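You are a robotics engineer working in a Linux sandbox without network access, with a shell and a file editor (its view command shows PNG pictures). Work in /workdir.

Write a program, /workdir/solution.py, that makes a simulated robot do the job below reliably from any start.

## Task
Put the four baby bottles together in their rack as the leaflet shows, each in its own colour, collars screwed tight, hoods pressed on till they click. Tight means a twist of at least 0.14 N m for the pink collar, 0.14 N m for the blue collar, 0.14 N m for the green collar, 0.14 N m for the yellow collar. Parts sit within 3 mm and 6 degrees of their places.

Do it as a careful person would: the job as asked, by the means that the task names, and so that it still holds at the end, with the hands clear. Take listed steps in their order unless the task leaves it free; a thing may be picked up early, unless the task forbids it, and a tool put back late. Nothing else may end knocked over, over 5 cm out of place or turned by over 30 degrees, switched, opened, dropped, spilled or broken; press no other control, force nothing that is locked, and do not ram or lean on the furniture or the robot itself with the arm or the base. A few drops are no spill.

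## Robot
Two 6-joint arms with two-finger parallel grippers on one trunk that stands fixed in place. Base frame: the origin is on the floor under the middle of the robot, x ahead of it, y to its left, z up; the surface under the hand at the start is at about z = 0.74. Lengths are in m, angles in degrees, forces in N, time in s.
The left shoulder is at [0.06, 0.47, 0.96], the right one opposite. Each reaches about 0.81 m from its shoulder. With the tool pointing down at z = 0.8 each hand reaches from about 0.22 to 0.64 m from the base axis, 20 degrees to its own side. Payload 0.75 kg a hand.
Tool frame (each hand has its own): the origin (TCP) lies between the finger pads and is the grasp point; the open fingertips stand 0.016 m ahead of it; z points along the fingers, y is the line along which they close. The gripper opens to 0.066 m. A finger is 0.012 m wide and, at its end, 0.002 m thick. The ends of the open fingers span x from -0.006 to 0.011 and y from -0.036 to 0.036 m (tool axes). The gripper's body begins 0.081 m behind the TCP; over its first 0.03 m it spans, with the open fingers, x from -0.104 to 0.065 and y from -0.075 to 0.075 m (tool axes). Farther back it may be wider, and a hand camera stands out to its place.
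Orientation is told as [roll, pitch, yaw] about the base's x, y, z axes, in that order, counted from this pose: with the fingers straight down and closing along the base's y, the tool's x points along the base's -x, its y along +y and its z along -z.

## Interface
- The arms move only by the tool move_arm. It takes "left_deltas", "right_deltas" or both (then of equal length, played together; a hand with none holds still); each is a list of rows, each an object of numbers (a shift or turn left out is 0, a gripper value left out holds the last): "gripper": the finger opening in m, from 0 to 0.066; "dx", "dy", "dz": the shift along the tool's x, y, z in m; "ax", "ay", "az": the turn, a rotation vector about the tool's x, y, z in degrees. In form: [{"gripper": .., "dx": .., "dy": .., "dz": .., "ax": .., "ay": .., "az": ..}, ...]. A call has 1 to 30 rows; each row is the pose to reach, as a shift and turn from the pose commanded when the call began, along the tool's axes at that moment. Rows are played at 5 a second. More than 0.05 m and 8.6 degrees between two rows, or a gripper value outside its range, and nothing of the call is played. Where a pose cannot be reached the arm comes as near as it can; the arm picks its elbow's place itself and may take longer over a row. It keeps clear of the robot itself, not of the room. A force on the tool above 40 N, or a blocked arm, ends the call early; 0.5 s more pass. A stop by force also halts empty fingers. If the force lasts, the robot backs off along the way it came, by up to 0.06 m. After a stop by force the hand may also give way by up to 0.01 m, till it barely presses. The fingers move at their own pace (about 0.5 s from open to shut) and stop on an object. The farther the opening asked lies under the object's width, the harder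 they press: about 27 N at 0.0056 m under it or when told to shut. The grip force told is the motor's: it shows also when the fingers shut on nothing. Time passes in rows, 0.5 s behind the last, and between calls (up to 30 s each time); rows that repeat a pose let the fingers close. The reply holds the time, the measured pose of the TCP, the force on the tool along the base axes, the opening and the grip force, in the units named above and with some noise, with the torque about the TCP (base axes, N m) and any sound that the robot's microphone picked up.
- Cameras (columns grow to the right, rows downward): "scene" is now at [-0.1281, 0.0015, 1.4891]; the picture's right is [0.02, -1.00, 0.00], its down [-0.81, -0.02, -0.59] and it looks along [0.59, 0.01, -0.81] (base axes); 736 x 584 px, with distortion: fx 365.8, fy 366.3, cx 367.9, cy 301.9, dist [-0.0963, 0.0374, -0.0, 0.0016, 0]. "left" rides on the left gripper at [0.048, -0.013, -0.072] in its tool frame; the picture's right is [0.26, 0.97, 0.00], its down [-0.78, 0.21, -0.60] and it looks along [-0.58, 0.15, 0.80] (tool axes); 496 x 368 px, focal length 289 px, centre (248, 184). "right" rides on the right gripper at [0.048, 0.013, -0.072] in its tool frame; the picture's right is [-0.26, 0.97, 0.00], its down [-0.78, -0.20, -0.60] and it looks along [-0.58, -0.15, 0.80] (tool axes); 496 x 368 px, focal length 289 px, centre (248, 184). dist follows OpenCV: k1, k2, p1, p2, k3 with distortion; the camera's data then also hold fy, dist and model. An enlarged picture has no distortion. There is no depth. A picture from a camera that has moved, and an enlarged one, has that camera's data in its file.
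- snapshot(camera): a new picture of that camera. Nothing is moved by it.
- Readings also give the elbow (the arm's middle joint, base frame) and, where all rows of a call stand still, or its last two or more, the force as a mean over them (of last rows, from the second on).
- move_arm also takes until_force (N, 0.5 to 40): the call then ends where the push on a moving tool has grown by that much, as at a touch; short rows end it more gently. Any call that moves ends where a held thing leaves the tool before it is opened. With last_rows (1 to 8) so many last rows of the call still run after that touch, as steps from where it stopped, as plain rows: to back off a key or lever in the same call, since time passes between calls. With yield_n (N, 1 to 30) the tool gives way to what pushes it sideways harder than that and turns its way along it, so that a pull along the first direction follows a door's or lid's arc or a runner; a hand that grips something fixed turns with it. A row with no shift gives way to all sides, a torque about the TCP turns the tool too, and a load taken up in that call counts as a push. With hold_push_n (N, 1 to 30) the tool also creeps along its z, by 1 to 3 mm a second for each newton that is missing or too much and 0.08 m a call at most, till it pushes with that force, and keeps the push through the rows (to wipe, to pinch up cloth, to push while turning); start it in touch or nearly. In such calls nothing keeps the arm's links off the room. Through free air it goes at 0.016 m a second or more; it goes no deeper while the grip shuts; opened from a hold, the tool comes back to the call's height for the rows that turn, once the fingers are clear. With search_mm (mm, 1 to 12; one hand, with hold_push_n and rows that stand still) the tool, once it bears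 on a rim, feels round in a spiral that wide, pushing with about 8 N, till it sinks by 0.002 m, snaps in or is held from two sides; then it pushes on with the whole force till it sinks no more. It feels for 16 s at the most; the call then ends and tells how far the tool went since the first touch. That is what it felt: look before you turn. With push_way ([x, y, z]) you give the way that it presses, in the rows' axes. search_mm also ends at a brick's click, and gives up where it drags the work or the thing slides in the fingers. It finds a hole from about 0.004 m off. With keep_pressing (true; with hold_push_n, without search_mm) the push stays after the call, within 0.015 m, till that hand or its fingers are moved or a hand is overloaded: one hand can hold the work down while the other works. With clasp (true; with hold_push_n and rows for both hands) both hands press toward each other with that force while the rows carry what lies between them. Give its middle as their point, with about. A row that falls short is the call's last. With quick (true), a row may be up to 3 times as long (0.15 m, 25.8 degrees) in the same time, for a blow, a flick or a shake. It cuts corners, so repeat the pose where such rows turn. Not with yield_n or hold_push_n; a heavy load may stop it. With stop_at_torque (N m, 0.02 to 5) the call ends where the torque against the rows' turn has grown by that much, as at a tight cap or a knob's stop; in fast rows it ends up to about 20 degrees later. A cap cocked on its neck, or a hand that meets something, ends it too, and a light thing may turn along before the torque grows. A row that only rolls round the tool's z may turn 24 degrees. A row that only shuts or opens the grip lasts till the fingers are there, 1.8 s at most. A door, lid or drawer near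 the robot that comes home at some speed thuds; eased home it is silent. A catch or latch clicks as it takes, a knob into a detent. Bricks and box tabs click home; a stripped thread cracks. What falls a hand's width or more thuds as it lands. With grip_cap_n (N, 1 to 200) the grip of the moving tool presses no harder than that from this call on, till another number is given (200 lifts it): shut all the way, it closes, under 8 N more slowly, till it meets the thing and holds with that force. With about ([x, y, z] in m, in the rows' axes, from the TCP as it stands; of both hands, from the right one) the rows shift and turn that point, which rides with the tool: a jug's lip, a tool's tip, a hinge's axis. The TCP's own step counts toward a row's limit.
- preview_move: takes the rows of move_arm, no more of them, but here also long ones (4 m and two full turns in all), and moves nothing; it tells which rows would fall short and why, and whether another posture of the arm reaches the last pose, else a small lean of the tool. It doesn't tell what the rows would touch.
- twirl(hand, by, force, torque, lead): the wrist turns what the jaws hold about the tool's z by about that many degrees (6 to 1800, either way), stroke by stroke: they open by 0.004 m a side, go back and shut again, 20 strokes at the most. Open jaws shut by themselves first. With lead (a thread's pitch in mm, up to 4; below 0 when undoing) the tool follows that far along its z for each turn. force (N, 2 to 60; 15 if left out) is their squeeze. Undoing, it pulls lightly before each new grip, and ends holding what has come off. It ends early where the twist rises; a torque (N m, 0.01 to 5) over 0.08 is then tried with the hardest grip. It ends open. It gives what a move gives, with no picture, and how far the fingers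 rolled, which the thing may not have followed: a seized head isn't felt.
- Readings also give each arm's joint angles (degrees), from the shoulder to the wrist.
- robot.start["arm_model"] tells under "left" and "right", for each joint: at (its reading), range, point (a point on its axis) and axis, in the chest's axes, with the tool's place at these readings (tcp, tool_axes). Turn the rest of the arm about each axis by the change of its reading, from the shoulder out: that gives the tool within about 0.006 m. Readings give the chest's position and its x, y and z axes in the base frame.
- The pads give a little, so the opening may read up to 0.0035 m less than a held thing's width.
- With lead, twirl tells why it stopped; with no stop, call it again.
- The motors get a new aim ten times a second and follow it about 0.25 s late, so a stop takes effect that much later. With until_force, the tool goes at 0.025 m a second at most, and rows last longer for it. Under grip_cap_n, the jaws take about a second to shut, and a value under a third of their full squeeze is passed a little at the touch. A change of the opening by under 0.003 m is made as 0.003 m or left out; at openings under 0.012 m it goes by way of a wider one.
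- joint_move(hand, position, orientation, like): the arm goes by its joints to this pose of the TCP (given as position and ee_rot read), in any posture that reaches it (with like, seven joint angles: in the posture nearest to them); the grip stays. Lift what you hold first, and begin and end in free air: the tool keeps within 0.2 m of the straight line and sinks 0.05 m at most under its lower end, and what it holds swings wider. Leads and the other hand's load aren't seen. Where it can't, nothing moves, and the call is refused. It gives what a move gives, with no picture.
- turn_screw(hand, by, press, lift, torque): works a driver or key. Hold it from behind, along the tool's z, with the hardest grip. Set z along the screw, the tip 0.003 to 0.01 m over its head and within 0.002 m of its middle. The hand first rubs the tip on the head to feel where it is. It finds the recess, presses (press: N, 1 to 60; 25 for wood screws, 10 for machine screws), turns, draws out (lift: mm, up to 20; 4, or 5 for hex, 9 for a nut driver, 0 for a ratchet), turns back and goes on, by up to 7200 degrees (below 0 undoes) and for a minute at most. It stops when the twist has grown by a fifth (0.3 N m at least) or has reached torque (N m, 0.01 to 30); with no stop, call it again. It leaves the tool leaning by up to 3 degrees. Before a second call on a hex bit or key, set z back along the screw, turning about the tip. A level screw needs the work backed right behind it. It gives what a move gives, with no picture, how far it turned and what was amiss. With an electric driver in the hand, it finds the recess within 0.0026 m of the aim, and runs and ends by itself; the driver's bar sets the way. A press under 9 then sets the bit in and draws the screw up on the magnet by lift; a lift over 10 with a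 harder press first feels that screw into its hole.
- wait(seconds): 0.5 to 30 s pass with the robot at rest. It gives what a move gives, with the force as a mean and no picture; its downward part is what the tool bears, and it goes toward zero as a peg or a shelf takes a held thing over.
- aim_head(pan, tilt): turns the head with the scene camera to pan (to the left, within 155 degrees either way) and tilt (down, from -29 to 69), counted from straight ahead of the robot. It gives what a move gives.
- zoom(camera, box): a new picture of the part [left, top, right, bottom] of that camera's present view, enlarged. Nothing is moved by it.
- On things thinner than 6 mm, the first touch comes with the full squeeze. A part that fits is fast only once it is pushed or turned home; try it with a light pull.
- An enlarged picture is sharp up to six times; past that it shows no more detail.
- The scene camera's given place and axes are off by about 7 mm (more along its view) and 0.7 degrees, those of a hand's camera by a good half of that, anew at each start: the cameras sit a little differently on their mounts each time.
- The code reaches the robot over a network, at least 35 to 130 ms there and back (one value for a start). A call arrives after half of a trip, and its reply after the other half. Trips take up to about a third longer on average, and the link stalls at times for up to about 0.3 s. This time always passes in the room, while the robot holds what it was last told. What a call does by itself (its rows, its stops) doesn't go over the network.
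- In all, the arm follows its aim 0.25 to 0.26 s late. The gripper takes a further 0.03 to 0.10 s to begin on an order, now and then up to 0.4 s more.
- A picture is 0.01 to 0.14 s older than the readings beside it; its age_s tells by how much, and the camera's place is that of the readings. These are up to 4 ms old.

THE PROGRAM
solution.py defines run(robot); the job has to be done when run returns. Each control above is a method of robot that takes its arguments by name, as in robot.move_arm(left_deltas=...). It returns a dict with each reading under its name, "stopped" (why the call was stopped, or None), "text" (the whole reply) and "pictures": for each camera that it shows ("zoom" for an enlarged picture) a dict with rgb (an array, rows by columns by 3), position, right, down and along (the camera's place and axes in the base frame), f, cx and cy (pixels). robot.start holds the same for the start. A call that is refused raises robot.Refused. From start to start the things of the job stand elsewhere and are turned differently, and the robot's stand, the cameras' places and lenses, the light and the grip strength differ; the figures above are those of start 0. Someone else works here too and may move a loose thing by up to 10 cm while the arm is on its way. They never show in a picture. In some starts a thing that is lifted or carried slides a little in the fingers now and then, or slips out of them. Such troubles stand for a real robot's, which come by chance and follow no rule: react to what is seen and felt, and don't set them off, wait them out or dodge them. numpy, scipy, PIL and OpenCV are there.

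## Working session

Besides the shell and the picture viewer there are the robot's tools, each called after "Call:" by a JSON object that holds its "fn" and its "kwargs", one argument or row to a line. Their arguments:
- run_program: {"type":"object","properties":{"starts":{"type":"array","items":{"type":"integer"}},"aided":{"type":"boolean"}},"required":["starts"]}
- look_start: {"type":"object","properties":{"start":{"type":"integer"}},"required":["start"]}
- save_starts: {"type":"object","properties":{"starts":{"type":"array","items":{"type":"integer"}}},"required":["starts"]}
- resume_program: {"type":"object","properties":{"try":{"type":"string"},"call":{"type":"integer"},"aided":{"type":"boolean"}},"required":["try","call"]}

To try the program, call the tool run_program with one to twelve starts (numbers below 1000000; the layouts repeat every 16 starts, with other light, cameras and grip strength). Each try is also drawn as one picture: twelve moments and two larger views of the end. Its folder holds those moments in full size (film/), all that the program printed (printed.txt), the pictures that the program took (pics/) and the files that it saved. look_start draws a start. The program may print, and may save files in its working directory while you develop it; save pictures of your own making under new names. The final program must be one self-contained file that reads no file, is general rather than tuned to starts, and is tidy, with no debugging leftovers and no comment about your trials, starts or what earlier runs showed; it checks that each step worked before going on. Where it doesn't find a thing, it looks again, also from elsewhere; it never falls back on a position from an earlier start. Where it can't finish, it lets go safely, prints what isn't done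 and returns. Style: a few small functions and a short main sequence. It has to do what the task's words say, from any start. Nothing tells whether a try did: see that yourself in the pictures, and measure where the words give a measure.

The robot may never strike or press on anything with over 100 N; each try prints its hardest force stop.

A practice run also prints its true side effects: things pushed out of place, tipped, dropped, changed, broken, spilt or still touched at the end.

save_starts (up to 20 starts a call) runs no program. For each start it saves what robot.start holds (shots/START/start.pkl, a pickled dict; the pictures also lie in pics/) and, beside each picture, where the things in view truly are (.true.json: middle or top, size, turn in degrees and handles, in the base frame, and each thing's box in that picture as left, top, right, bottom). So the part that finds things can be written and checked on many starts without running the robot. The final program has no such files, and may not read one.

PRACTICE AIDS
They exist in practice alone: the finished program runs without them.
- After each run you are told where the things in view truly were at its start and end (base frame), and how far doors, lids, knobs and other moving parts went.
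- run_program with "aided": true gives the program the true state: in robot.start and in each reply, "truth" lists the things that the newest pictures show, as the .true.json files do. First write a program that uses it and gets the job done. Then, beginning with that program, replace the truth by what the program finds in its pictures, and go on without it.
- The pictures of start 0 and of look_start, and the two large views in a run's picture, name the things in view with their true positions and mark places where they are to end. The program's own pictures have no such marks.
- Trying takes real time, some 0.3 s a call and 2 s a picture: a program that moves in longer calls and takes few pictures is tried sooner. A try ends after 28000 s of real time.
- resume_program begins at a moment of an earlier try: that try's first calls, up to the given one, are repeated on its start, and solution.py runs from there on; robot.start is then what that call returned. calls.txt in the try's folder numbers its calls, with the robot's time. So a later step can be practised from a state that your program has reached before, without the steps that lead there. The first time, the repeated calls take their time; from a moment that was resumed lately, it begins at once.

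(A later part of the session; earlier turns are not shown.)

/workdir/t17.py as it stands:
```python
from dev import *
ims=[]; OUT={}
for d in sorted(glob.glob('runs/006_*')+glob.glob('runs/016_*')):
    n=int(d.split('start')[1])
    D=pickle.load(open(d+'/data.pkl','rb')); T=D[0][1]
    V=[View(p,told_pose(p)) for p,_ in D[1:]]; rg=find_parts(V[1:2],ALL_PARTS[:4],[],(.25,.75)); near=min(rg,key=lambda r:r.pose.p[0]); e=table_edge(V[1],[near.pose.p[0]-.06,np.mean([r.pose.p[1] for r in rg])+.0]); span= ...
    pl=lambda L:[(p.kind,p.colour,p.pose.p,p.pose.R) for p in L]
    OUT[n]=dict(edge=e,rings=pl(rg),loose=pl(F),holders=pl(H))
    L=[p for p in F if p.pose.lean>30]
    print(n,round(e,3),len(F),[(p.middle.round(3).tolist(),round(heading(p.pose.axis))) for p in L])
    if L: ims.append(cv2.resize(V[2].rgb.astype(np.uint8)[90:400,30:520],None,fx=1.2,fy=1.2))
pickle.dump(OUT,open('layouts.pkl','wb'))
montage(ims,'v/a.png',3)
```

```bash
cd /workdir && ls runs; ls runs/019_start12; sed -n 1,200p runs/019_start13/log.txt | cut -c1-200
```

```text
002_start0
003_start0
004_start0
005_start0
005_start1
006_start1
006_start10
006_start11
006_start4
006_start5
006_start6
006_start8
006_start9
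007_start0
008_start0
009_start0
010_start0
011_start0
012_start0
013_start0
014_start0
015_start0
016_start16
016_start18
016_start23
016_start28
016_start29
016_start30
017_start0
017_start10
017_start12
017_start5
018_start0
018_start10
018_start13
018_start5
019_start10
019_start12
019_start13
019_start5
calls.txt
data.pkl
film
film.png
log.txt
pics
printed.txt
solution.py
8s c13 #2 survey  20 of 20 1 
18s c15 #3 cal  4 
18s c15  adjust  [12, 10, 8, 4] [0.1 0.8 4.0] [2.6 -1.9 -4.1 -0.1 -0.3 0.9] [-0.027 0.160 -0.004 0.031 -0.026 0.074 0.054 0.828] 
21s c17 #4 cal  3 
21s c17  adjust  [12, 10, 8, 4, 3] [0.1 0.7 3.8] [0.2 -2.0 -5.8 -0.3 -0.6 0.8] [-0.041 -0.190 -0.042 -0.154 -0.125 0.099 0.198 0.250] 
25s c19 #5 cal  6 
32s c21 #6 cal  8 
32s c21  adjust  [12, 10, 8, 4, 3, 6, 8] [0.2 1.0 3.8] [1.5 0.6 -7.5 -0.2 -0.8 0.6] [-0.028 0.585 0.130 -0.176 0.390 0.071 -0.108 0.086] 
35s c23 #7 cal  12 
40s c25 #8 cal  5 
44s c27 #9 cal  6 
48s c29 #10 cal  3 
48s c29  adjust  [12, 10, 8, 4, 3, 6, 8, 12, 5, 6, 3] [0.4 1.4 5.2] [3.0 2.3 -7.0 -0.0 -1.0 0.6] [-0.186 0.006 -0.101 -0.071 0.223 0.154 -0.151 0.015] 
57s c32 #11 cal  10 
57s c32  adjust  [12, 10, 8, 4, 3, 6, 8, 12, 5, 6, 3, 10] [0.4 1.4 5.1] [3.1 1.2 -5.8 0.0 -1.1 0.3] [0.407 -0.156 0.322 0.056 0.237 0.166 -0.151 0.021] 
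60s c34 #12 cal  8 
60s c34  adjust  [12, 10, 8, 4, 3, 6, 8, 12, 5, 6, 3, 10, 8] [0.4 1.5 5.1] [4.0 0.5 -4.7 0.1 -1.3 0.2] [0.410 0.246 -0.441 0.240 0.244 0.167 -0.151 0.020] 
65s c36 #13 cal  4 
72s c38 #14 cal  7 
72s c38  adjust  [12, 10, 8, 4, 3, 6, 8, 12, 5, 6, 3, 10, 8, 4, 7] [0.4 1.5 5.0] [5.1 0.1 -2.6 0.2 -1.5 -0.1] [0.129 0.240 0.099 0.056 0.238 0.172 -0.132 0.029] 
76s c40 #15 cal  6 
80s c42 #16 cal  6 
84s c44 #17 cal  7 
89s c46 #18 cal  3 
89s c46  adjust  [12, 10, 8, 4, 3, 6, 8, 12, 5, 6, 3, 10, 8, 4, 7, 6, 6, 7, 3] [0.7 2.0 5.0] [2.6 0.3 0.8 0.4 -1.5 0.1] [0.085 0.119 -0.003 0.059 -0.102 -0.094 0.083 0.102] 
94s c56 #21 survey  20 of 20 1 
== rack t=94 call 56 cpu 23
94s c56  rack  [0.404 0.097 0.749] -17.53 [0.365 0.015 0.749] 0.2801 
106s c58 #22 locate yellow ring ['r', 'r', 'r', 'r'] [1.2 -4.2 2.2 0.0] 0.95 [-0.211 -0.077 -0.317] 
110s c62 #23 last yellow ring 0.97 [-0.2 0.5 -1.7] 0.0213 
111s c63  at  [-0.186 -0.165 0.720] [1.1 -0.4 2.1] 
118s c65  drawn  left 10 [2.3 3.3 0.4] [-3.6 10.8 -1.3] 0.0033 0.0035 
126s c75 #26 survey  20 of 20 1 
126s c75  rack  [0.363 0.024 0.749] 2.981 [0.365 0.015 0.749] 0.2801 
== bottle t=126 call 75 cpu 30
133s c77 #27 examine green bottle (0 0.748 0.79 0.96) [-5.5 -0.3 4.9]  | T d=[-1.1 8.8 3.9] tilt 0
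133s c77  plan green bottle left 0.4 10 0.0376 green 
136s c80 #28 last green bottle 0.93 [-0.605 0.496 -0.348] 0.0519  | T d=[-1.7 9.3 3.6] tilt 0
139s c83  at  [0.749 -0.611 0.845] [2.2 -0.5 2.7] 
143s c86 #29 hold green bottle 0.74 [0.802 0.396 -1.105] 0.77 [1.066 0.358 -1.225] [0.050 -0.641 0.000] 0.0378  | T d=[-2.6 9.6 2.3] tilt 1
147s c88 #30 hold green bottle 0.53 [0.748 0.795 -0.013] 0.54 [0.898 0.985 -0.636] [0.800 -0.074 -0.000] 0.0378  | T d=[7.1 -0.4 0.6] tilt 1
147s c88 #31 locate green ring ['r', 'r'] [1.4 -4.2 2.0 -0.2] 0.96 [0.001 0.002 -0.478] 
151s c91  above  [0.2 0.2 26.4] 
154s c94 #32 down green bottle [-0.4 0.9 -1.6] [-3.0 4.6 4.0]  | T d=[6.5 1.2 0.3] tilt 1
159s c99 #33 seat green bottle 0.62 0.72 [-0.9 -0.2 -1.4] 0  | T d=[6.1 1.2 0.6] tilt 0
== bottle t=159 call 99 cpu 32
163s c101 #34 examine yellow bottle (0 0.748 0.89 0.99) [-3.4 1.4 4.6]  | T d=[0.3 8.8 3.6] tilt 0
163s c101  plan yellow bottle left 0.4 10 0.0376 yellow 
165s c104 #35 last yellow bottle 0.98 [-0.386 0.495 -0.828] 0.0517  | T d=[-0.1 9.3 2.7] tilt 0
168s c106  at  [0.422 -0.462 -1.247] [2.4 -0.6 2.5] 
171s c109 #36 hold yellow bottle 0.86 [0.738 0.308 -0.317] 0.89 [0.820 0.336 -0.274] [0.067 -0.326 -0.000] 0.0385  | T d=[-0.2 9.5 2.8] tilt 1
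176s c111 #37 hold yellow bottle 0.63 [0.624 0.865 -0.073] 0.77 [6.4 0.7 1.6] [0.4 -6.3 -0.0] 0.0385  | T d=[7.5 0.9 0.0] tilt 0
176s c111 #38 locate yellow ring ['r', 'r', 'r'] [0.6 1.9 0.0 0.1] 0.91 [-0.135 -0.124 -0.427] 
182s c116  above  [0.9 0.6 25.2] 
185s c119 #39 down yellow bottle [0.417 -1.057 0.252] [0.8 -0.2 7.2]  | T d=[7.4 3.4 -0.7] tilt 3
190s c124 #40 seat yellow bottle 0.52 0.62 [-1.4 0.7 -1.2] 0  | T d=[7.4 2.9 -1.2] tilt 0
193s c126 #41 seat yellow bottle 0.71 0.81 [-1.3 -0.0 -0.1] 0  | T d=[7.6 2.2 -0.0] tilt 0
== bottle t=193 call 126 cpu 35
196s c128 #42 examine pink bottle (0 0.736 0.27 0.26) [4.6 13.8 -6.7]  | T d=[24.1 -5.4 -7.7] tilt 0
Trouble: the pink bottle is not where it was.
203s c135 #45 survey  18 of 18 1 
== bottle t=203 call 135 cpu 41
211s c137 #46 examine blue bottle (0 0.749 0.89 0.97) [-0.1 -1.6 6.3]  | T d=[1.3 4.4 5.3] tilt 0
211s c137  plan blue bottle left 0.8 15 0.0376 blue 
214s c140 #47 last blue bottle 0.92 [-1.036 0.667 -0.422] 0.0519  | T d=[0.2 5.1 4.9] tilt 0
217s c143  at  [0.279 -0.528 1.096] [1.7 1.2 2.7] 
220s c146 #48 hold blue bottle 0.83 [1.111 0.187 -0.264] 0.83 [1.3 0.2 -0.2] [-0.113 -0.554 0.000] 0.0378  | T d=[-1.0 4.7 5.1] tilt 1
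224s c148 #49 hold blue bottle 0.91 [1.025 -0.022 0.100] 0.76 [5.2 2.6 0.8] [2.1 -4.5 -0.0] 0.0378  | T d=[4.1 4.7 1.2] tilt 0
224s c148 #50 locate blue ring ['r', 'b', 'r', 'r'] [-0.6 2.1 -1.0 -0.0] 0.66 [0.229 -0.030 -0.032] 
231s c153  above  [-0.3 2.2 21.3] 
234s c156 #51 down blue bottle [-0.2 0.5 -2.9] [3.9 -5.1 9.6]  | T d=[7.0 5.3 -3.9] tilt 0
239s c161 #52 seat blue bottle 0.75 0.85 [1.104 -1.256 -0.900] 0  | T d=[8.2 4.5 -1.9] tilt 0
== bottle t=239 call 161 cpu 43
243s c163 #53 examine pink bottle (97 0.788 0.27 0.41) (0 0.747 0.90 1.00) (83 0.768 0.27 0.48) (178 0.841 0.45 0.76) (91 0.771 0.22 0.47) (110 0.788 0.21 0.49) [-28.1 -13.3 26.6]  | T d=[2.5 7.5 2.6]
243s c163  plan pink bottle left 0.6 10 0.0376 pink 
247s c165 #54 examine pink bottle (0 0.747 0.72 1.00) [-0.029 -0.272 0.732]  | T d=[2.5 7.2 3.3] tilt 0
247s c165  plan pink bottle left 0.6 10 0.0376 pink 
250s c168 #55 last pink bottle 0.99 [-0.829 1.123 -0.777] 0.0517  | T d=[1.6 8.3 2.5] tilt 0
252s c170  at  [1.170 -0.566 0.681] [1.8 -1.3 2.7] 
255s c173 #56 hold pink bottle 0.91 [-0.138 0.255 -0.395] 0.88 [-0.500 0.284 -0.539] [0.030 0.972 -0.000] 0.0374  | T d=[0.5 8.6 2.8] tilt 0
258s c175 #57 hold pink bottle 0.62 [1.1 0.5 -1.8] 0.66 [1.5 0.7 -1.8] [0.256 -1.137 0.000] 0.0374  | T d=[3.7 4.7 1.2] tilt 1
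258s c175 #58 locate pink ring ['r', 'b', 'r', 'r', 'r'] [-0.2 -0.7 1.8 -0.2] 0.81 [0.193 0.022 0.016] 
266s c180  above  [-2.1 0.8 25.0] 
268s c183 #59 down pink bottle [-0.9 0.9 -3.5] [3.2 -3.7 7.6]  | T d=[5.9 4.5 -1.7] tilt 0
273s c188 #60 seat pink bottle 0.74 0.84 [-1.4 -0.4 -1.0] 0  | T d=[4.3 5.4 0.8] tilt 0
== bottle t=273 call 188 cpu 45
280s c195 #63 survey  16 of 16 1 
== vent t=280 call 195 cpu 48
288s c197 #64 examine vent (0 0.742 0.89 1.00) (0 0.743 0.87 1.00) (0 0.742 0.89 1.00) (73 0.744 0.46 0.60) [1.291 0.042 -0.960]  | T d=[8.9 6.0 2.0] tilt 0
288s c197  plan vent right 0.3 10 0.0144 yellow 
291s c200 #65 last vent 0.96 [0.021 0.009 0.196] 0.0279  | T d=[8.9 6.0 2.2] tilt 0
293s c202  at  [-0.429 1.162 0.687] [1.9 0.2 2.1] 
296s c205 #66 hold vent 0.93 [0.890 -0.423 0.289] 0.93 [1.9 -0.5 -0.1] [0.0 -1.4 -0.0] 0.0134  | T d=[8.1 6.5 1.8] tilt 1
301s c207 #67 hold vent 0.92 [0.107 -0.107 0.112] 0.91 [0.482 -0.309 -0.025] [-0.368 -0.761 -0.000] 0.0134  | T d=[5.6 3.9 -1.4] tilt 0
301s c207 #68 locate yellow bottle ['b', 'r', 'b', 'r', 'r', 'b'] [-0.354 0.783 -0.280 0.293] 0.83 [-0.247 -0.045 -0.006]  | T d=[7.5 4.5 -0.3] tilt 0
304s c209  above  [0.1 0.6 48.7] 
308s c212 #69 down vent [1.5 -0.1 0.1] [3.1 3.2 14.4]  | T d=[6.1 4.3 -0.9] tilt 0
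313s c217 #70 seat vent 0.96 1.06 [-0.116 0.859 -0.111] 1.6  | T d=[5.9 4.0 -1.1] tilt 0
== vent t=313 call 217 cpu 52
317s c219 #71 examine vent (0 0.755 1.00 1.00) (0 0.755 1.00 1.00) (0 0.755 1.00 0.72) (71 0.756 0.43 0.45) [0.6 1.7 1.5]  | T d=[7.9 6.4 1.5] tilt 0
317s c219  plan vent right 0.5 10 0.0144 blue 
320s c222 #72 last vent 1 [-0.119 -0.220 0.345] 0.0279  | T d=[7.8 6.2 1.8] tilt 0
324s c226  at  [-0.345 -0.887 -0.580] [-5.5 -3.5 1.8] 
328s c229 #73 hold vent 0.88 [0.635 -0.514 -0.654] 0.93 [-0.600 -0.535 -0.496] [-0.1 2.1 -0.0] 0.0136  | T d=[8.4 7.6 0.7] tilt 3
331s c231 #74 hold vent 0.9 [-0.400 -0.172 -0.215] 0.92 [-1.4 -0.2 0.1] [-0.3 1.7 -0.0] 0.0134  | T d=[6.5 5.6 -1.2] tilt 3
331s c231 #75 locate blue bottle ['r', 'b', 'r', 'b'] [-0.119 0.005 0.611 -0.323] 0.72 [-0.373 0.150 0.576]  | T d=[5.9 5.9 1.2] tilt 0
337s c236  above  [0.9 1.1 49.1] 
341s c239 #76 down vent [0.705 0.668 -0.798] [-6.3 -8.1 3.1]  | T d=[6.0 5.3 -0.9] tilt 1
346s c244 #77 seat vent 1 1.1 [-0.443 0.465 -0.810] 0.5  | T d=[5.9 6.0 -0.9] tilt 0
== vent t=346 call 244 cpu 55
349s c246 #78 examine vent (0 0.755 0.99 1.00) (0 0.755 0.99 1.00) (0 0.755 0.99 0.62) (58 0.747 0.51 0.54) [1.8 0.5 1.1]  | T d=[8.0 5.8 1.1] tilt 0
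349s c246  plan vent right 0.6 15 0.0144 green 
352s c249 #79 last vent 1 [-0.280 0.006 0.072] 0.0279  | T d=[7.7 5.8 1.2] tilt 0
354s c251  at  [0.155 -0.183 0.020] [1.1 1.1 3.6] 
358s c254 #80 hold vent 0.88 [0.317 -0.202 0.147] 0.93 [1.050 -0.138 -0.240] [0.344 -1.059 0.000] 0.0136  | T d=[7.3 5.7 0.7] tilt 1
362s c256 #81 hold vent 0.95 [-0.172 -0.202 0.153] 0.96 [0.035 -0.295 0.097] [-0.289 -0.419 -0.000] 0.0136  | T d=[4.4 4.3 -2.2] tilt 1
362s c256 #82 locate green bottle ['r', 'b', 'r', 'b', 'r'] [0.429 -0.011 0.003 0.171] 0.79 [-0.526 -0.052 -0.606]  | T d=[6.1 5.4 -0.6] tilt 0
368s c260  above  [0.4 0.3 48.7] 
371s c263 #83 down vent [0.445 0.329 -1.010] [3.8 6.7 12.0]  | T d=[5.1 4.7 -1.7] tilt 0
376s c268 #84 seat vent 0.95 1.05 [-1.238 0.002 -0.776] 0.9  | T d=[5.5 4.2 -1.5] tilt 0
== vent t=376 call 268 cpu 58
380s c270 #85 examine vent (0 0.756 0.96 1.00) (0 0.756 0.96 1.00) (0 0.755 0.93 0.45) (78 0.753 0.51 0.64) [0.3 0.1 1.6]  | T d=[6.6 7.0 1.6] tilt 0
380s c270  plan vent right 2.5 30 0.0144 pink 
383s c273 #86 last vent 0.95 [0.016 -0.174 0.077] 0.0286  | T d=[6.6 6.9 1.7] tilt 0
384s c274  at  [0.224 -0.297 -0.875] [2.1 0.3 2.0] 
388s c277 #87 hold vent 0.92 [-0.372 -0.226 0.400] 0.93 [-1.212 -0.111 0.316] [0.2 1.5 -0.0] 0.0136  | T d=[6.5 7.1 1.7] tilt 2
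391s c279 #88 hold vent 0.94 [-0.688 -0.028 0.008] 0.94 [-0.944 -0.043 -0.190] [-0.016 1.076 0.000] 0.0136  | T d=[4.8 4.3 -1.0] tilt 2
391s c279 #89 locate pink bottle ['v', 'r', 'b', 'r', 'v'] [-0.940 -0.854 0.783 0.469] 0.71 [0.325 -0.740 -0.433]  | T d=[4.6 5.4 0.4] tilt 0
398s c284  above  [0.2 0.2 48.5] 
402s c287 #90 down vent [-0.341 0.224 -0.455] [-1.2 -1.2 8.3]  | T d=[5.0 5.4 -0.4] tilt 0
407s c292 #91 seat vent 0.96 1.06 [-0.444 -0.019 -1.049] 0.8  | T d=[4.9 5.0 -1.0] tilt 0
== vent t=407 call 292 cpu 60
415s c299 #94 survey  12 of 12 6 
== teat t=415 call 299 cpu 62
422s c301 #95 examine teat (0 0.747 0.83 0.90) [-1.0 0.8 3.5]  | T d=[7.6 4.3 2.5] tilt 0
422s c301  plan teat right 0.3 10 0.0296 yellow 
426s c305 #96 last teat 0.92 [0.187 0.015 0.242] 0.0436  | T d=[7.8 4.3 2.7] tilt 0
430s c309  at  [0.458 -0.180 -0.426] [1.2 -0.5 -4.8] 
434s c312 #97 hold teat 0.8 [2.3 -0.8 -3.0] 0.8 [2.6 -0.9 -3.6] [-0.038 0.182 0.000] 0.0238  | T d=[9.8 5.7 -0.3] tilt 0
438s c314 #98 hold teat 0.81 [0.135 -0.152 -0.593] 0.79 [0.193 -0.176 -1.025] [0.210 1.272 -0.000] 0.0238  | T d=[7.0 5.6 -3.0] tilt 1
438s c314 #99 locate vent ['v', 'r', 'v', 'r', 'v'] [0.475 0.887 0.316 -0.232] 0.74 [0.158 0.261 -0.308]  | T d=[5.8 3.7 -0.7] tilt 0
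441s c316  above  [-0.5 0.3 16.8] 
443s c319 #100 down teat [-0.6 -0.8 -3.3] [0.0 1.1 1.7]  | T d=[7.3 6.0 -2.7] tilt 1
448s c324 #101 seat teat 0.93 1.03 [-1.278 0.856 0.641] 0.9  | T d=[4.5 4.5 1.3] tilt 0
== teat t=448 call 324 cpu 66
453s c326 #102 examine teat (0 0.746 0.95 1.00) [-0.3 0.9 2.9]  | T d=[7.1 4.2 1.9] tilt 0
453s c326  plan teat right 0.5 15 0.0296 green 
457s c330 #103 last teat 0.96 [-0.111 0.019 0.166] 0.044  | T d=[7.0 4.2 2.1] tilt 0
461s c333  at  [0.064 0.637 0.449] [-2.5 -1.8 1.9] 
464s c336 #104 hold teat 0.81 [2.3 -0.8 -2.5] 0.81 [2.6 -0.9 -3.3] [0.008 1.137 -0.000] 0.0249  | T d=[7.3 5.6 -0.7] tilt 1
468s c338 #105 hold teat 0.91 [0.260 -0.096 -0.401] 0.85 [0.158 -0.146 -0.868] [0.3 2.1 -0.0] 0.0249  | T d=[6.9 6.7 -2.6] tilt 1
468s c338 #106 locate vent ['v', 'r', 'r', 'v'] [-0.090 -0.629 -0.394 0.262] 0.96 [-0.069 0.087 -0.095]  | T d=[6.6 5.7 -1.2] tilt 0
474s c343  above  [-0.3 -0.2 16.6] 
477s c346 #107 down teat [0.6 -0.4 -1.7] [0.6 -1.0 3.9]  | T d=[7.2 6.3 -1.8] tilt 1
482s c351 #108 seat teat 0.97 1.07 [-2.4 -1.4 1.6] 0.6  | T d=[4.2 5.4 1.5] tilt 0
== teat t=482 call 351 cpu 71
487s c353 #109 examine teat (0 0.744 0.95 0.98) [0.284 0.001 1.275]  | T d=[8.6 5.5 4.3] tilt 0
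487s c353  plan teat right 0.6 15 0.0296 green 
490s c357 #110 last teat 0.92 [0.759 0.468 -0.336] 0.0436  | T d=[9.4 5.9 3.9] tilt 0
494s c360  at  [0.320 0.799 -0.302] [4.6 0.2 -4.2] 
498s c363 #111 hold teat 0.86 [2.2 -0.7 -3.0] 0.87 [2.6 -0.8 -3.4] [0.164 -0.099 0.000] 0.0242  | T d=[10.5 5.4 1.0] tilt 1
503s c365 #112 hold teat 0.83 [-0.057 -0.116 -0.125] 0.82 [-0.044 -0.138 -0.324] [0.006 0.643 -0.000] 0.0242  | T d=[5.2 5.4 -3.1] tilt 1
503s c365 #113 locate vent ['r', 'v', 'r', 'v'] [1.7 0.8 -1.9 -1.3] 0.89 [-1.5 -0.6 0.2]  | T d=[7.0 4.8 -2.4] tilt 0
508s c370  above  [-1.3 -0.1 17.1] 
512s c373 #114 down teat [-1.8 -0.3 -2.9] [-3.4 -7.6 7.2]  | T d=[6.2 5.7 -4.5] tilt 1
516s c378 #115 seat teat 0.96 1.06 [-2.4 -1.4 2.0] 1.1  | T d=[4.5 4.4 0.5] tilt 0
== teat t=516 call 378 cpu 73
522s c380 #116 examine teat (0 0.745 0.70 0.80) [-2.5 1.4 2.2]  | T d=[6.9 4.0 1.2] tilt 0
522s c380  plan teat right 3.1 30 0.0296 pink 
526s c384 #117 last teat 0.96 [-0.018 -0.157 0.012] 0.0436  | T d=[6.9 3.8 1.3] tilt 0
530s c387  at  [-0.158 -1.078 -0.510] [0.8 0.5 1.6] 
534s c390 #118 hold teat 0.77 [2.7 -0.8 -1.9] 0.8 [3.3 -0.9 -2.3] [0.064 -0.752 0.000] 0.0249  | T d=[9.8 3.8 -0.8] tilt 1
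538s c392 #119 hold teat 0.81 [-0.105 -0.061 0.066] 0.82 [-0.058 -0.074 0.083] [-0.076 -0.253 -0.000] 0.0249  | T d=[8.0 5.8 -2.7] tilt 2
538s c392 #120 locate vent ['t', 'r', 'v'] [-1.5 -0.3 -0.4 1.1] 0.83 [-0.200 -0.195 0.048]  | T d=[5.8 5.6 -1.1] tilt 0
541s c393  above  [0.3 0.0 16.9] 
544s c396 #121 down teat [-0.9 1.1 -1.4] [0.3 1.2 4.8]  | T d=[6.0 7.7 -1.5] tilt 1
549s c401 #122 seat teat 0.94 1.04 [-3.3 -0.1 0.9] 0.9  | T d=[3.5 5.5 0.8] tilt 0
== teat t=549 call 401 cpu 76
557s c408 #125 survey  8 of 8 7 
== collar t=557 call 408 cpu 77
565s c410 #126 examine yellow collar (0 0.744 0.84 0.98) [-2.2 2.2 0.7] 
565s c410  plan yellow collar right 0.5 10 0.0528 yellow 
570s c414 #127 last yellow collar 0.83 [-0.551 -0.626 1.229] 0.066 
572s c416  at  [0.005 0.288 0.082] [-1.5 0.1 5.7] 
575s c419 #128 hold yellow collar 0.77 [0.612 -0.405 0.190] 0.89 [0.906 -0.407 0.201] [-0.1 -1.9 -0.0] 0.0506 
579s c421 #129 hold yellow collar 0.8 [-0.122 -0.055 -0.142] 0.82 [-0.358 -0.100 -0.050] [-0.099 1.170 0.000] 0.0506 
579s c421 #130 locate teat ['t', 'r', 't', 'r', 't'] [-0.126 0.710 -0.123 0.333] 0.83 [0.465 0.740 -0.006]  | T d=[6.5 4.8 0.2] tilt 0
585s c426  above  [-0.3 -0.8 54.1] 
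589s c429 #131 down yellow collar [-0.480 -0.164 -0.429] [1.3 3.1 9.9] 
593s c434 #132 seat yellow collar 0.87 0.97 [-2.6 -0.4 -0.4] 0.6 
== collar t=593 call 434 cpu 83
595s c436 #133 locate yellow collar ['t', 'r', 'c', 'r', 't', 'r', 't'] [-0.115 -0.198 -0.081 -0.476] 0.94 [-1.101 0.359 -0.752] 
595s c436  strokes yellow collar right 0 240 
607s c443  ledge  [0.4 -0.6 1.4] 0.0449 [-3.6 -6.9 7.2] 
611s c446  turn  1 12 [0.550 -0.446 1.180] -0.02 [-0.3 -2.7 15.0] 0.0449 None 
613s c447  turn  9 12 [1.2 -0.2 1.4] -0.08 [0.3 2.2 18.0] 0.0449 None 
615s c448  turn  17 12 [2.5 0.7 1.8] -0.03 [-1.9 -4.7 18.2] 0.0449 None 
618s c449  turn  25 12 [-0.6 -1.6 1.2] -0.04 [4.5 7.2 9.8] 0.0449 None 
620s c450  turn  33 12 [-0.664 -0.399 1.157] -0.08 [3.9 7.2 8.3] 0.0449 None 
622s c451  turn  41 12 [-0.170 0.183 1.188] -0.08 [2.2 3.9 6.9] 0.0449 None 
```

```bash
cd /workdir && sed -n 200,330p runs/019_start13/log.txt | grep -v "examine\|plan\|last\| at \|hold\|above\| down\|seat" | cut -c1-150; echo ....; grep -n "turn\|stroke\|ledge\|Trouble\|!" runs/019_start12/log.txt | cut -c1-170 | sed -n 1,90p
```

```text
622s c451  turn  41 12 [-0.170 0.183 1.188] -0.08 [2.2 3.9 6.9] 0.0449 None 
622s c451  stroke  240 4 0.08 
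641s c462  ledge  [0.8 0.5 1.7] 0.0449 [2.8 1.5 17.7] 
646s c465  turn  1 24 [0.270 -0.940 1.247] -0.04 [0.4 -0.1 17.4] 0.0449 None 
648s c466  turn  9 24 [0.4 -1.6 1.2] -0.01 [-2.6 -6.2 16.9] 0.0449 None 
651s c467  turn  17 24 [0.3 -1.6 1.3] -0 [-1.9 -3.0 18.4] 0.0449 None 
653s c468  turn  25 24 [-1.3 -2.1 1.2] -0.04 [4.1 7.8 13.4] 0.0449 None 
656s c469  turn  33 24 [-1.1 -2.2 1.6] -0.03 [5.6 8.8 10.8] 0.0449 None 
658s c470  turn  41 24 [-0.5 -2.1 1.1] -0.01 [5.6 7.8 13.1] 0.0449 None 
658s c470  stroke  480 1.3 0.01 
677s c482  ledge  [0.908 -1.096 1.234] 0.0449 [2.9 1.7 14.1] 
681s c485  turn  1 24 [0.423 -1.187 1.130] -0.02 [-3.4 -8.2 24.5] 0.0449 None 
684s c486  turn  9 24 [0.503 -1.079 0.924] -0.2 [-2.7 -3.7 24.4] 0.0449 None 
686s c487  turn  17 24 [1.0 -1.6 0.9] -0.22 [-2.2 -3.7 26.0] 0.0449 None 
688s c488  turn  25 24 [0.0 -3.1 0.7] -0.16 [4.1 6.6 15.8] 0.0449 None 
691s c489  turn  33 24 [-0.6 -2.3 0.7] -0.16 [4.6 7.7 19.9] 0.0449 None 
694s c490  turn  41 24 [-0.9 -1.5 0.5] -0.14 [4.2 7.2 19.2] 0.0449 None 
694s c490  stroke  720 0.5 0.14 
711s c501  ledge  [1.029 -0.362 1.106] 0.0447 [-0.1 -1.7 9.4] 
716s c504  turn  1 24 [0.759 -1.218 1.042] -0.2 [-1.5 -7.6 24.3] 0.0449 None 
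719s c505  turn  9 24 [1.0 -1.9 1.1] -0.2 [-3.7 -10.1 24.2] 0.0449 None 
722s c506  turn  17 24 [0.8 -1.6 0.9] -0.29 [-2.4 -5.8 26.0] 0.0449 None 
722s c506  stroke  840 0.9 0.29 
== collar t=725 call 509 cpu 85
743s c522 #138 locate teat ['t', 'r', 't', 'r', 't'] [0.020 -0.658 0.475 -0.382] 0.89 [-0.650 -0.806 0.493]  | T d=[6.3 5.7 1.3] tilt 0
== collar t=755 call 532 cpu 89
757s c534 #141 locate blue collar ['r', 'r', 't', 'r', 'c'] [0.7 0.8 -0.5 1.6] 0.87 [-0.066 -0.334 -0.373]  | T d=[7.1 6.4 -0.9] tilt 0
757s c534  strokes blue collar right 0 240 
770s c542  ledge  [1.5 0.9 3.9] 0.0444 [-3.2 -2.6 10.1] 
775s c545  turn  1 12 [0.1 0.2 2.5] -0.04 [-5.0 -6.2 16.3] 0.0444 None 
778s c546  turn  9 12 [0.5 0.5 2.6] -0.04 [-7.7 -8.9 15.1] 0.0444 None 
781s c547  turn  17 12 [0.7 -0.1 2.8] -0.04 [-3.5 -2.5 19.7] 0.0444 None 
783s c548  turn  25 12 [-0.4 -0.9 2.9] -0.08 [1.0 2.7 2.5] 0.0444 None 
785s c549  turn  33 12 [-0.6 -0.3 2.6] -0.07 [-0.3 1.8 4.5] 0.0444 None 
788s c550  turn  41 12 [0.2 -0.1 2.3] -0.03 [8.3 9.6 9.8] 0.0444 None 
788s c550  stroke  240 5.2 0.03 
807s c562  ledge  [0.3 -0.0 2.7] 0.0442 [-3.3 -5.0 8.3] 
811s c565  turn  1 24 [0.2 -0.7 2.6] -0.07 [0.9 -1.2 27.7] 0.0442 None 
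813s c566  turn  9 24 [0.1 -0.7 2.7] -0.05 [-6.6 -8.4 25.3] 0.0442 None 
815s c567  turn  17 24 [0.1 -0.3 2.7] -0.07 [6.1 6.2 37.5] 0.0442 None 
818s c568  turn  25 24 [-1.2 -0.9 2.5] -0.02 [7.3 8.8 21.0] 0.0442 None 
820s c569  turn  33 24 [-1.7 0.3 2.6] -0.08 [0.2 0.2 15.5] 0.0442 None 
822s c570  turn  41 24 [-0.7 0.4 2.6] -0.07 [6.2 6.2 18.5] 0.0442 None 
822s c570  stroke  480 2.8 0.07 
842s c582  ledge  [0.3 0.9 2.3] 0.0473 [-3.7 -2.9 6.8] 
851s c591  ledge  [1.0 -1.0 2.9] 0.0436 [1.5 1.3 11.4] 
855s c594  turn  1 24 [0.9 -1.7 2.5] -0.04 [2.1 1.5 30.6] 0.0436 None 
858s c595  turn  9 24 [-0.3 -1.6 2.3] -0.23 [0.8 1.4 31.6] 0.0436 None 
861s c596  turn  17 24 [-0.7 -1.5 2.1] -0.31 [-1.1 -2.1 30.7] 0.0436 None 
861s c596  stroke  600 2.1 0.31 
== collar t=864 call 599 cpu 91
885s c614 #146 locate teat ['r', 't', 'r', 't'] [0.8 -0.1 -1.8 -1.3] 0.79 [-0.559 -0.299 0.357]  | T d=[5.7 4.2 -1.1] tilt 0
== collar t=899 call 626 cpu 95
908s c629 #149 locate green collar ['r', 'c', 'r', 'r', 't', 'r', 'c'] [0.7 -3.7 0.4 -0.2] 0.84 [0.680 1.172 0.003] 
908s c629  strokes green collar left 0 240 
922s c638  ledge  [0.2 -0.1 1.7] 0.0449 [0.8 -1.0 9.6] 
926s c641  turn  1 12 [0.1 0.4 1.6] -0.06 [-2.6 0.6 17.7] 0.0449 None 
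928s c642  turn  9 12 [-0.2 1.0 1.4] -0.04 [-0.8 1.9 17.8] 0.0449 None 
930s c643  turn  17 12 [0.0 1.1 1.6] -0.06 [-0.9 2.3 17.5] 0.0449 None 
932s c644  turn  25 12 [-0.0 1.4 1.5] -0.04 [4.0 -6.8 11.7] 0.0449 None 
935s c645  turn  33 12 [-0.5 0.9 1.7] -0.07 [4.9 -5.7 8.8] 0.0449 None 
937s c646  turn  41 12 [-0.4 1.3 2.0] -0.01 [3.5 -8.0 10.9] 0.0449 None 
937s c646  stroke  240 4.8 0.01 
956s c658  ledge  [-0.0 -0.7 1.7] 0.0482 [-0.3 0.6 12.6] 
965s c667  ledge  [0.3 0.3 1.8] 0.0449 [3.1 -3.5 12.8] 
969s c670  turn  1 24 [-0.3 0.2 1.4] -0.09 [-1.7 3.3 25.0] 0.0449 None 
971s c671  turn  9 24 [-0.9 0.5 1.5] -0.1 [-2.4 5.2 25.4] 0.0449 None 
974s c672  turn  17 24 [-0.574 0.203 1.088] -0.08 [-3.8 5.4 26.0] 0.0449 None 
976s c673  turn  25 24 [-1.1 1.0 1.6] -0.03 [6.0 -7.8 19.7] 0.0449 None 
979s c674  turn  33 24 [-1.3 0.4 1.8] -0.02 [5.1 -8.5 18.2] 0.0449 None 
981s c675  turn  41 24 [-1.8 1.4 1.6] -0 [3.2 -7.0 20.2] 0.0449 None 
981s c675  stroke  480 1.8 0 
1002s c688  ledge  [0.0 -1.2 1.8] 0.0449 [0.0 -1.4 12.6] 
1006s c691  turn  1 24 [-1.005 0.316 1.235] -0.08 [-1.1 3.1 26.1] 0.0449 None 
1009s c692  turn  9 24 [-1.5 0.8 1.0] -0.19 [-2.5 4.7 26.6] 0.0449 None 
1011s c693  turn  17 24 [0.136 0.554 0.751] -0.3 [-0.8 2.1 29.2] 0.0449 None 
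1011s c693  stroke  600 0.7 0.3 
== collar t=1015 call 696 cpu 97
1040s c711 #154 locate teat ['r', 't'] [-4.2 3.6 0.3 0.2] 0.9 [-1.064 -0.103 0.318]  | T d=[3.9 4.8 0.9] tilt 0
== collar t=1052 call 722 cpu 98
1062s c725 #157 locate pink collar ['r', 'r', 'c', 'r', 'c'] [2.5 -0.1 0.3 0.1] 0.93 [0.127 0.428 0.099]  | T d=[5.4 4.1 0.4] tilt 0
1062s c725  strokes pink collar left 0 240 
1076s c735  ledge  [0.179 -0.109 0.666] 0.0447 [0.2 1.3 6.8] 
1080s c738  turn  1 12 [-0.503 0.183 0.409] -0.09 [-2.0 1.7 15.7] 0.0447 None 
1082s c739  turn  9 12 [-0.554 0.308 0.477] -0.07 [-5.7 6.5 15.8] 0.0447 None 
1084s c740  turn  17 12 [-0.087 0.174 0.444] -0.07 [0.6 0.4 16.5] 0.0447 None 
1087s c741  turn  25 12 [-0.763 0.734 0.785] -0.03 [5.2 -5.4 8.2] 0.0447 None 
1089s c742  turn  33 12 [-0.942 0.121 0.754] -0.09 [5.1 -6.4 7.5] 0.0447 None 
1091s c743  turn  41 12 [-0.831 0.440 0.724] -0.04 [4.9 -6.8 8.4] 0.0447 None 
1091s c743  stroke  240 3.6 0.04 
1108s c753  ledge  [1.016 -0.278 0.585] 0.0447 [-0.6 1.2 12.9] 
1112s c756  turn  1 24 [0.305 0.443 0.218] -0.05 [-3.0 3.8 22.8] 0.0447 None 
1115s c757  turn  9 24 [-0.233 0.267 0.086] -0.09 [-2.8 4.8 24.3] 0.0447 None 
1117s c758  turn  17 24 [0.173 -0.602 0.044] -0.11 [6.0 -7.6 33.8] 0.0447 None 
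1119s c759  turn  25 24 [-0.8 2.4 1.3] -0.05 [7.1 -8.7 15.8] 0.0447 None 
1122s c760  turn  33 24 [-1.127 0.505 0.734] -0.03 [8.5 -12.1 17.4] 0.0447 None 
1125s c761  turn  41 24 [-1.9 1.1 0.6] -0.09 [6.1 -8.4 17.7] 0.0447 None 
1125s c761  stroke  480 0.8 0.09 
1143s c773  ledge  [0.433 0.284 0.406] 0.0447 [4.0 -4.6 12.7] 
1147s c776  turn  1 24 [0.039 0.475 -0.126] -0.14 [-1.0 2.3 23.2] 0.0447 None 
1150s c777  turn  9 24 [-0.022 0.153 -0.423] -0.23 [-1.5 0.9 23.6] 0.0447 None 
1153s c778  turn  17 24 [0.360 -0.042 -0.077] -0.24 [-3.0 2.7 25.6] 0.0447 None 
1155s c779  turn  25 24 [-0.314 0.288 0.356] -0.21 [2.4 -4.6 14.2] 0.0447 None 
....
58:Trouble: the yellow bottle does not go down.
67:Trouble: the yellow bottle does not go down.
74:   ! move_arm [] stopped in row 5 (left hand): the held thing left the tool; the commanded pose is now the measured one
75:Trouble: the pink bottle slipped out.
240:798s c586  strokes yellow collar right 0 240 
241:810s c594  ledge  [-0.200 0.792 0.207] 0.0442 [-2.6 -2.6 8.2] 
242:814s c597  turn  1 12 [0.703 0.919 -0.003] -0.01 [1.9 3.8 16.5] 0.0442 None 
243:816s c598  turn  9 12 [1.046 1.210 0.080] -0.05 [-5.1 -6.5 14.4] 0.0442 None 
244:819s c599  turn  17 12 [1.5 1.3 0.0] -0.04 [-5.9 -6.9 14.4] 0.0442 None 
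245:821s c600  turn  25 12 [1.113 -0.480 0.069] -0.05 [0.9 -0.8 5.2] 0.0442 None 
246:823s c601  turn  33 12 [0.745 -0.821 0.246] -0.01 [8.4 9.8 9.9] 0.0442 None 
247:826s c602  turn  41 12 [0.348 -1.067 0.273] 0.01 [7.2 9.4 9.6] 0.0442 None 
248:826s c602  stroke  240 3.1 -0.01 
249:842s c612  ledge  [-1.072 0.232 0.225] 0.0442 [-4.2 -2.6 7.8] 
250:846s c615  turn  1 24 [-0.172 0.924 -0.113] -0.06 [-0.1 1.3 22.8] 0.0441 None 
251:849s c616  turn  9 24 [0.332 0.393 0.042] -0.06 [-3.6 -2.1 21.9] 0.0441 None 
252:851s c617  turn  17 24 [1.4 0.4 -0.2] -0.06 [4.7 6.5 28.3] 0.0441 None 
253:853s c618  turn  25 24 [-0.2 -1.4 0.4] -0.02 [3.3 3.9 13.1] 0.0441 None 
254:856s c619  turn  33 24 [1.1 -1.5 0.1] -0.04 [5.4 6.2 15.1] 0.0441 None 
255:858s c620  turn  41 24 [0.4 -2.4 0.1] -0.02 [7.8 8.1 17.4] 0.0439 None 
256:858s c620  stroke  480 0.3 0.02 
257:876s c631  ledge  [-0.190 0.282 0.438] 0.0466 [-1.2 -0.6 8.3] 
258:880s c634  turn  1 24 [0.612 0.897 -0.344] 0.01 [1.2 0.8 21.1] 0.0469 None 
259:883s c635  turn  9 24 [1.9 -0.6 -0.5] -0.24 [-3.1 -4.7 23.6] 0.0473 None 
260:885s c636  turn  17 24 [1.5 -0.3 -0.6] -0.21 [-2.9 -3.3 23.3] 0.0473 None 
261:887s c637  turn  25 24 [0.5 -2.3 -0.4] -0.18 [8.4 10.6 17.6] 0.0473 None 
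262:890s c638  turn  33 24 [-0.5 -1.4 -0.3] -0.19 [2.6 3.1 15.9] 0.0473 None 
263:892s c639  turn  41 24 [-1.5 -0.8 -0.5] -0.16 [2.0 -1.1 15.2] 0.0473 None 
264:892s c639  stroke  720 -0.5 0.16 
265:912s c652  ledge  [0.834 0.111 -0.267] 0.0437 [5.2 7.4 13.4] 
266:917s c655  turn  1 24 [-0.222 -1.021 -0.485] -0.21 [1.9 2.3 24.2] 0.0437 None 
267:920s c656  turn  9 24 [0.436 -1.081 -0.661] -0.21 [-1.6 -4.3 24.0] 0.0437 None 
268:922s c657  turn  17 24 [0.012 -1.224 -0.755] -0.29 [-3.9 -5.9 22.7] 0.0437 None 
269:922s c657  stroke  840 -0.7 0.29 
283:960s c691  strokes blue collar right 15 80 
284:973s c701  ledge  [0.7 -1.5 1.3] 0.0441 [-7.9 -6.7 7.7] 
285:977s c704  turn  1 12 [-2.5 -1.1 0.8] -0.05 [6.2 5.7 10.5] 0.0439 None 
286:979s c705  turn  9 12 [-3.2 1.9 0.7] -0.04 [-9.1 -7.3 15.8] 0.0439 None 
287:979s c705  stroke  80 5.3 0.04 
288:994s c717  ledge  [-0.984 1.009 0.135] 0.0469 [3.7 3.9 12.0] 
289:998s c720  turn  1 12 [-2.8 -0.6 0.5] 0.01 [1.2 1.8 7.0] 0.0468 None 
290:1000s c721  turn  9 12 [-1.048 0.680 0.331] 0.05 [-4.9 -6.7 13.6] 0.0468 None 
291:1000s c721  stroke  160 4.1 -0.05 
292:1014s c731  ledge  [1.8 -0.3 1.3] 0.0468 [-4.0 -4.9 5.5] 
293:1018s c734  turn  1 12 [-3.6 -1.4 0.8] -0.05 [7.3 5.9 11.9] 0.0438 None 
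294:1020s c735  turn  9 12 [-3.4 1.7 1.0] -0.03 [-9.8 -7.8 16.1] 0.0438 None 
295:1020s c735  stroke  240 3.8 0.03 
296:1036s c747  ledge  [0.283 -0.867 1.049] 0.0466 [-8.1 -8.0 6.6] 
297:1040s c750  turn  1 12 [-3.0 -1.4 0.3] -0.02 [1.8 2.1 9.7] 0.0438 None 
298:1042s c751  turn  9 12 [-3.3 2.0 0.8] -0.02 [-7.6 -7.9 15.2] 0.0438 None 
299:1042s c751  stroke  320 2.7 0.02 
300:1058s c763  ledge  [0.4 -1.8 0.5] 0.0449 [-7.7 -7.2 6.8] 
301:1062s c766  turn  1 24 [-4.4 -1.4 0.4] -0 [3.6 3.1 18.1] 0.0449 None 
302:1064s c767  turn  9 24 [-4.9 1.9 0.2] -0.01 [-3.2 -1.3 23.9] 0.0449 None 
303:1064s c767  stroke  400 1.2 0.01 
304:1080s c779  ledge  [0.3 -0.1 1.4] 0.0439 [-3.4 -3.1 4.3] 
305:1083s c782  turn  1 24 [-3.2 -1.0 0.5] -0.02 [7.1 7.2 21.0] 0.0439 None 
306:1086s c783  turn  9 24 [-3.5 1.8 0.2] -0.03 [-7.3 -7.5 23.1] 0.0439 None 
307:1086s c783  stroke  480 0.4 0.03 
308:1101s c795  ledge  [0.395 0.385 0.754] 0.0444 [-4.0 -4.7 7.7] 
309:1105s c798  turn  1 24 [-4.0 -1.6 0.6] -0.09 [7.3 6.8 19.3] 0.0445 None 
310:1108s c799  turn  9 24 [-2.4 1.6 -0.0] -0.21 [-5.7 -6.3 24.8] 0.0444 None 
311:1108s c799  stroke  560 -0 0.21 
325:1153s c832  strokes green collar left 0 240 
326:1165s c839  ledge  [1.0 -0.8 2.6] 0.0444 [3.2 -2.3 13.9] 
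327:1169s c842  turn  1 12 [0.9 -0.3 2.5] -0.05 [-7.4 8.8 15.7] 0.0442 None 
328:1171s c843  turn  9 12 [1.2 -0.8 2.6] -0.05 [-1.6 2.3 16.5] 0.0442 None 
329:1173s c844  turn  17 12 [1.5 -1.4 2.6] -0.06 [1.7 -0.8 18.6] 0.0442 None 
330:1175s c845  turn  25 12 [0.3 -0.5 2.8] -0.01 [2.2 -3.7 8.5] 0.0442 None 
331:1178s c846  turn  33 12 [0.2 -0.7 2.6] -0.06 [4.5 -6.4 12.0] 0.0442 None 
332:1180s c847  turn  41 12 [0.0 -0.5 2.8] -0.04 [5.9 -9.3 10.5] 0.0442 None 
333:1180s c847  stroke  240 5.6 0.04 
334:1200s c860  ledge  [-0.6 -0.0 2.9] 0.0442 [0.2 -1.3 12.1] 
335:1204s c863  turn  1 24 [-0.6 0.7 2.5] -0.06 [-4.2 4.0 25.1] 0.0442 None 
336:1206s c864  turn  9 24 [-0.9 0.9 2.5] -0.05 [-4.8 5.7 24.7] 0.0442 None 
337:1208s c865  turn  17 24 [-1.0 0.5 2.4] -0.05 [0.1 -1.5 26.5] 0.0442 None 
338:1210s c866  turn  25 24 [-1.7 0.9 2.7] -0.04 [9.4 -10.9 19.9] 0.0442 None 
339:1212s c867  turn  33 24 [-1.9 0.5 2.5] -0.02 [4.9 -6.8 18.2] 0.0442 None 
340:1215s c868  turn  41 24 [-2.3 1.1 2.3] -0.08 [6.5 -9.1 21.4] 0.0442 None 
341:1215s c868  stroke  480 2.5 0.08 
342:1234s c880  ledge  [0.4 0.4 2.9] 0.0442 [-5.5 8.7 6.8] 
343:1238s c883  turn  1 24 [0.3 0.9 2.2] -0.09 [-1.5 2.4 23.2] 0.0442 None 
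344:1241s c884  turn  9 24 [0.1 0.9 1.9] -0.19 [-3.6 4.3 23.6] 0.0442 None 
345:1244s c885  turn  17 24 [0.1 0.5 2.1] -0.27 [-5.4 5.3 23.3] 0.0442 None 
346:1244s c885  stroke  600 2 0.27 
360:1299s c921  strokes pink collar left 15 100 
361:1311s c931  ledge  [-0.6 1.3 2.4] 0.0469 [-3.3 1.3 10.7] 
362:1315s c934  turn  1 12 [-2.0 2.0 1.9] 0.04 [3.6 -5.3 10.9] 0.0469 None 
363:1318s c935  turn  9 12 [-0.3 1.8 1.9] 0.03 [-8.7 7.6 15.0] 0.0468 None 
364:1319s c936  turn  17 12 [1.0 1.9 2.1] 0.02 [-4.7 4.2 16.6] 0.0468 None 
```

```bash
cd /workdir && cp -r src src_019 && (time python3 t25.py) 2>&1 | tail -22
```

```text
new              xy [1.1 0.9 1.1 1.  1.2 1.4 1.4 0.9] 1.14 zstd [0.9 1.1 1.3 1.  1.3 1.2 1.3 1.2] 1.17 zmean 0.16 0.42
    [-0.03 -0.  ] [ 0.02 -0.03] [ 3.    2.41  1.19 -0.65  0.12] [-0.03 -0.88 -0.04 -0.29 -0.33] [-0.27 -0.14 -0.06 -0.28 -0.87  0.06 -0.89 -0.19]
    [-0.01 -0.01] [-0.02  0.01] [-0.71  0.65  1.73 -0.09  0.08] [ 0.58  1.39  1.65 -0.27 -0.11] [ 0.29  0.03  1.24 -0.89 -1.15 -1.22  1.19  0.34]
    [-0.02  0.  ] [ 0.08 -0.  ] [ 2.27  2.87 -1.85 -0.04  0.14] [-1.17 -1.61  0.91  0.2  -0.61] [ 0.15  0.45  0.39 -0.36 -0.96 -0.75 -0.68  0.13]
    [-0.06 -0.05] [ 0.01 -0.02] [ 1.97  3.85  0.88 -0.5  -0.38] [-2.11 -2.95 -1.2   0.08  0.29] [ 0.92  0.3  -0.15 -0.19 -0.47 -1.3   0.57  0.08]
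    [-0.09 -0.02] [ 0.01 -0.03] [ 2.21 -1.26 -0.27 -0.15  0.41] [ 0.9   1.35 -1.14 -0.21 -0.46] [ 0.36  0.41  0.31 -0.47 -0.16 -0.25 -0.45 -0.29]
    [0.04 0.02] [ 0.04 -0.02] [ 2.99  1.91  2.65 -0.61 -0.  ] [-0.08 -1.08  1.34 -0.28 -0.32] [-0.83 -0.2  -1.13 -0.32 -1.1   0.16 -0.68 -0.68]
    [ 0.   -0.01] [-0.01 -0.  ] [-0.67  0.93  1.52 -0.11  0.16] [ 0.41  1.02  0.43 -0.31 -0.09] [-0.04 -0.09  1.42 -0.87 -1.72 -1.4   0.44  0.54]
    [-0.07 -0.04] [ 0.01 -0.01] [ 2.02  4.26  1.85 -0.37 -0.29] [-2.04 -2.4  -0.88 -0.05  0.33] [ 0.85  0.32 -0.28 -0.2  -0.46 -1.26  0.94 -0.01]
nosag            xy [1.1 0.9 1.1 1.1 1.2 1.4 1.5 1. ] 1.16 zstd [1.  1.1 1.2 1.  1.3 1.4 1.3 1.2] 1.18 zmean 0.13 0.34
nogrow           xy [1.1 0.8 1.  1.1 1.3 1.4 1.4 0.9] 1.14 zstd [0.9 1.1 1.3 1.  1.3 1.3 1.3 1.2] 1.17 zmean -0.03 0.35
edge0            xy [1.1 1.  1.  1.4 1.4 1.5 1.4 1.1] 1.24 zstd [1.  1.2 1.1 1.1 1.4 1.3 1.3 1.2] 1.21 zmean -0.54 0.32
edge.15          xy [1.1 0.9 1.  1.2 1.4 1.4 1.4 1. ] 1.18 zstd [0.9 1.2 1.2 1.1 1.3 1.3 1.3 1.2] 1.19 zmean -0.30 0.32
tip.3            xy [1.1 0.9 1.1 1.1 1.3 1.5 1.4 0.9] 1.16 zstd [0.9 1.1 1.3 1.  1.3 1.3 1.4 1.2] 1.18 zmean -0.02 0.36
notip            xy [1.  0.8 1.1 1.  1.3 1.5 1.4 0.9] 1.12 zstd [0.9 1.2 1.3 1.  1.3 1.2 1.4 1.2] 1.19 zmean -0.03 0.33
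tipbias          xy [1.  0.8 1.  1.1 1.3 1.4 1.4 0.9] 1.12 zstd [0.9 1.1 1.2 1.  1.3 1.3 1.4 1.2] 1.17 zmean -0.05 0.34
bottle3          xy [1.  0.9 1.  1.1 1.3 1.4 1.4 1. ] 1.14 zstd [0.9 1.1 1.3 1.  1.3 1.3 1.3 1.2] 1.18 zmean -0.05 0.36
lee              xy [1.1 0.9 1.  1.1 1.3 1.4 1.4 1. ] 1.14 zstd [0.9 1.2 1.3 1.1 1.3 1.2 1.4 1.2] 1.20 zmean -0.13 0.35

real	0m49.285s
user	1m24.636s
sys	0m0.331s
```

```bash
cd /workdir && python3 t17.py 2>&1 | tail -15
```

```text
1 0.322 20 []
10 0.3 20 []
11 0.344 20 [([0.587, -0.265, 0.755], -90)]
4 0.275 20 [([0.555, -0.371, 0.755], -120)]
5 0.362 20 [([0.692, -0.222, 0.755], 180), ([0.606, -0.296, 0.755], -60)]
6 0.279 20 [([0.638, -0.288, 0.755], 165)]
8 0.282 20 [([0.613, -0.148, 0.755], -135)]
9 0.267 19 []
16 0.268 20 []
18 0.276 20 []
23 0.282 20 []
28 0.378 20 [([0.601, -0.415, 0.755], -120), ([0.698, -0.295, 0.755], -105)]
29 0.266 20 []
30 0.305 20 [([0.644, 0.405, 0.792], 0)]
```

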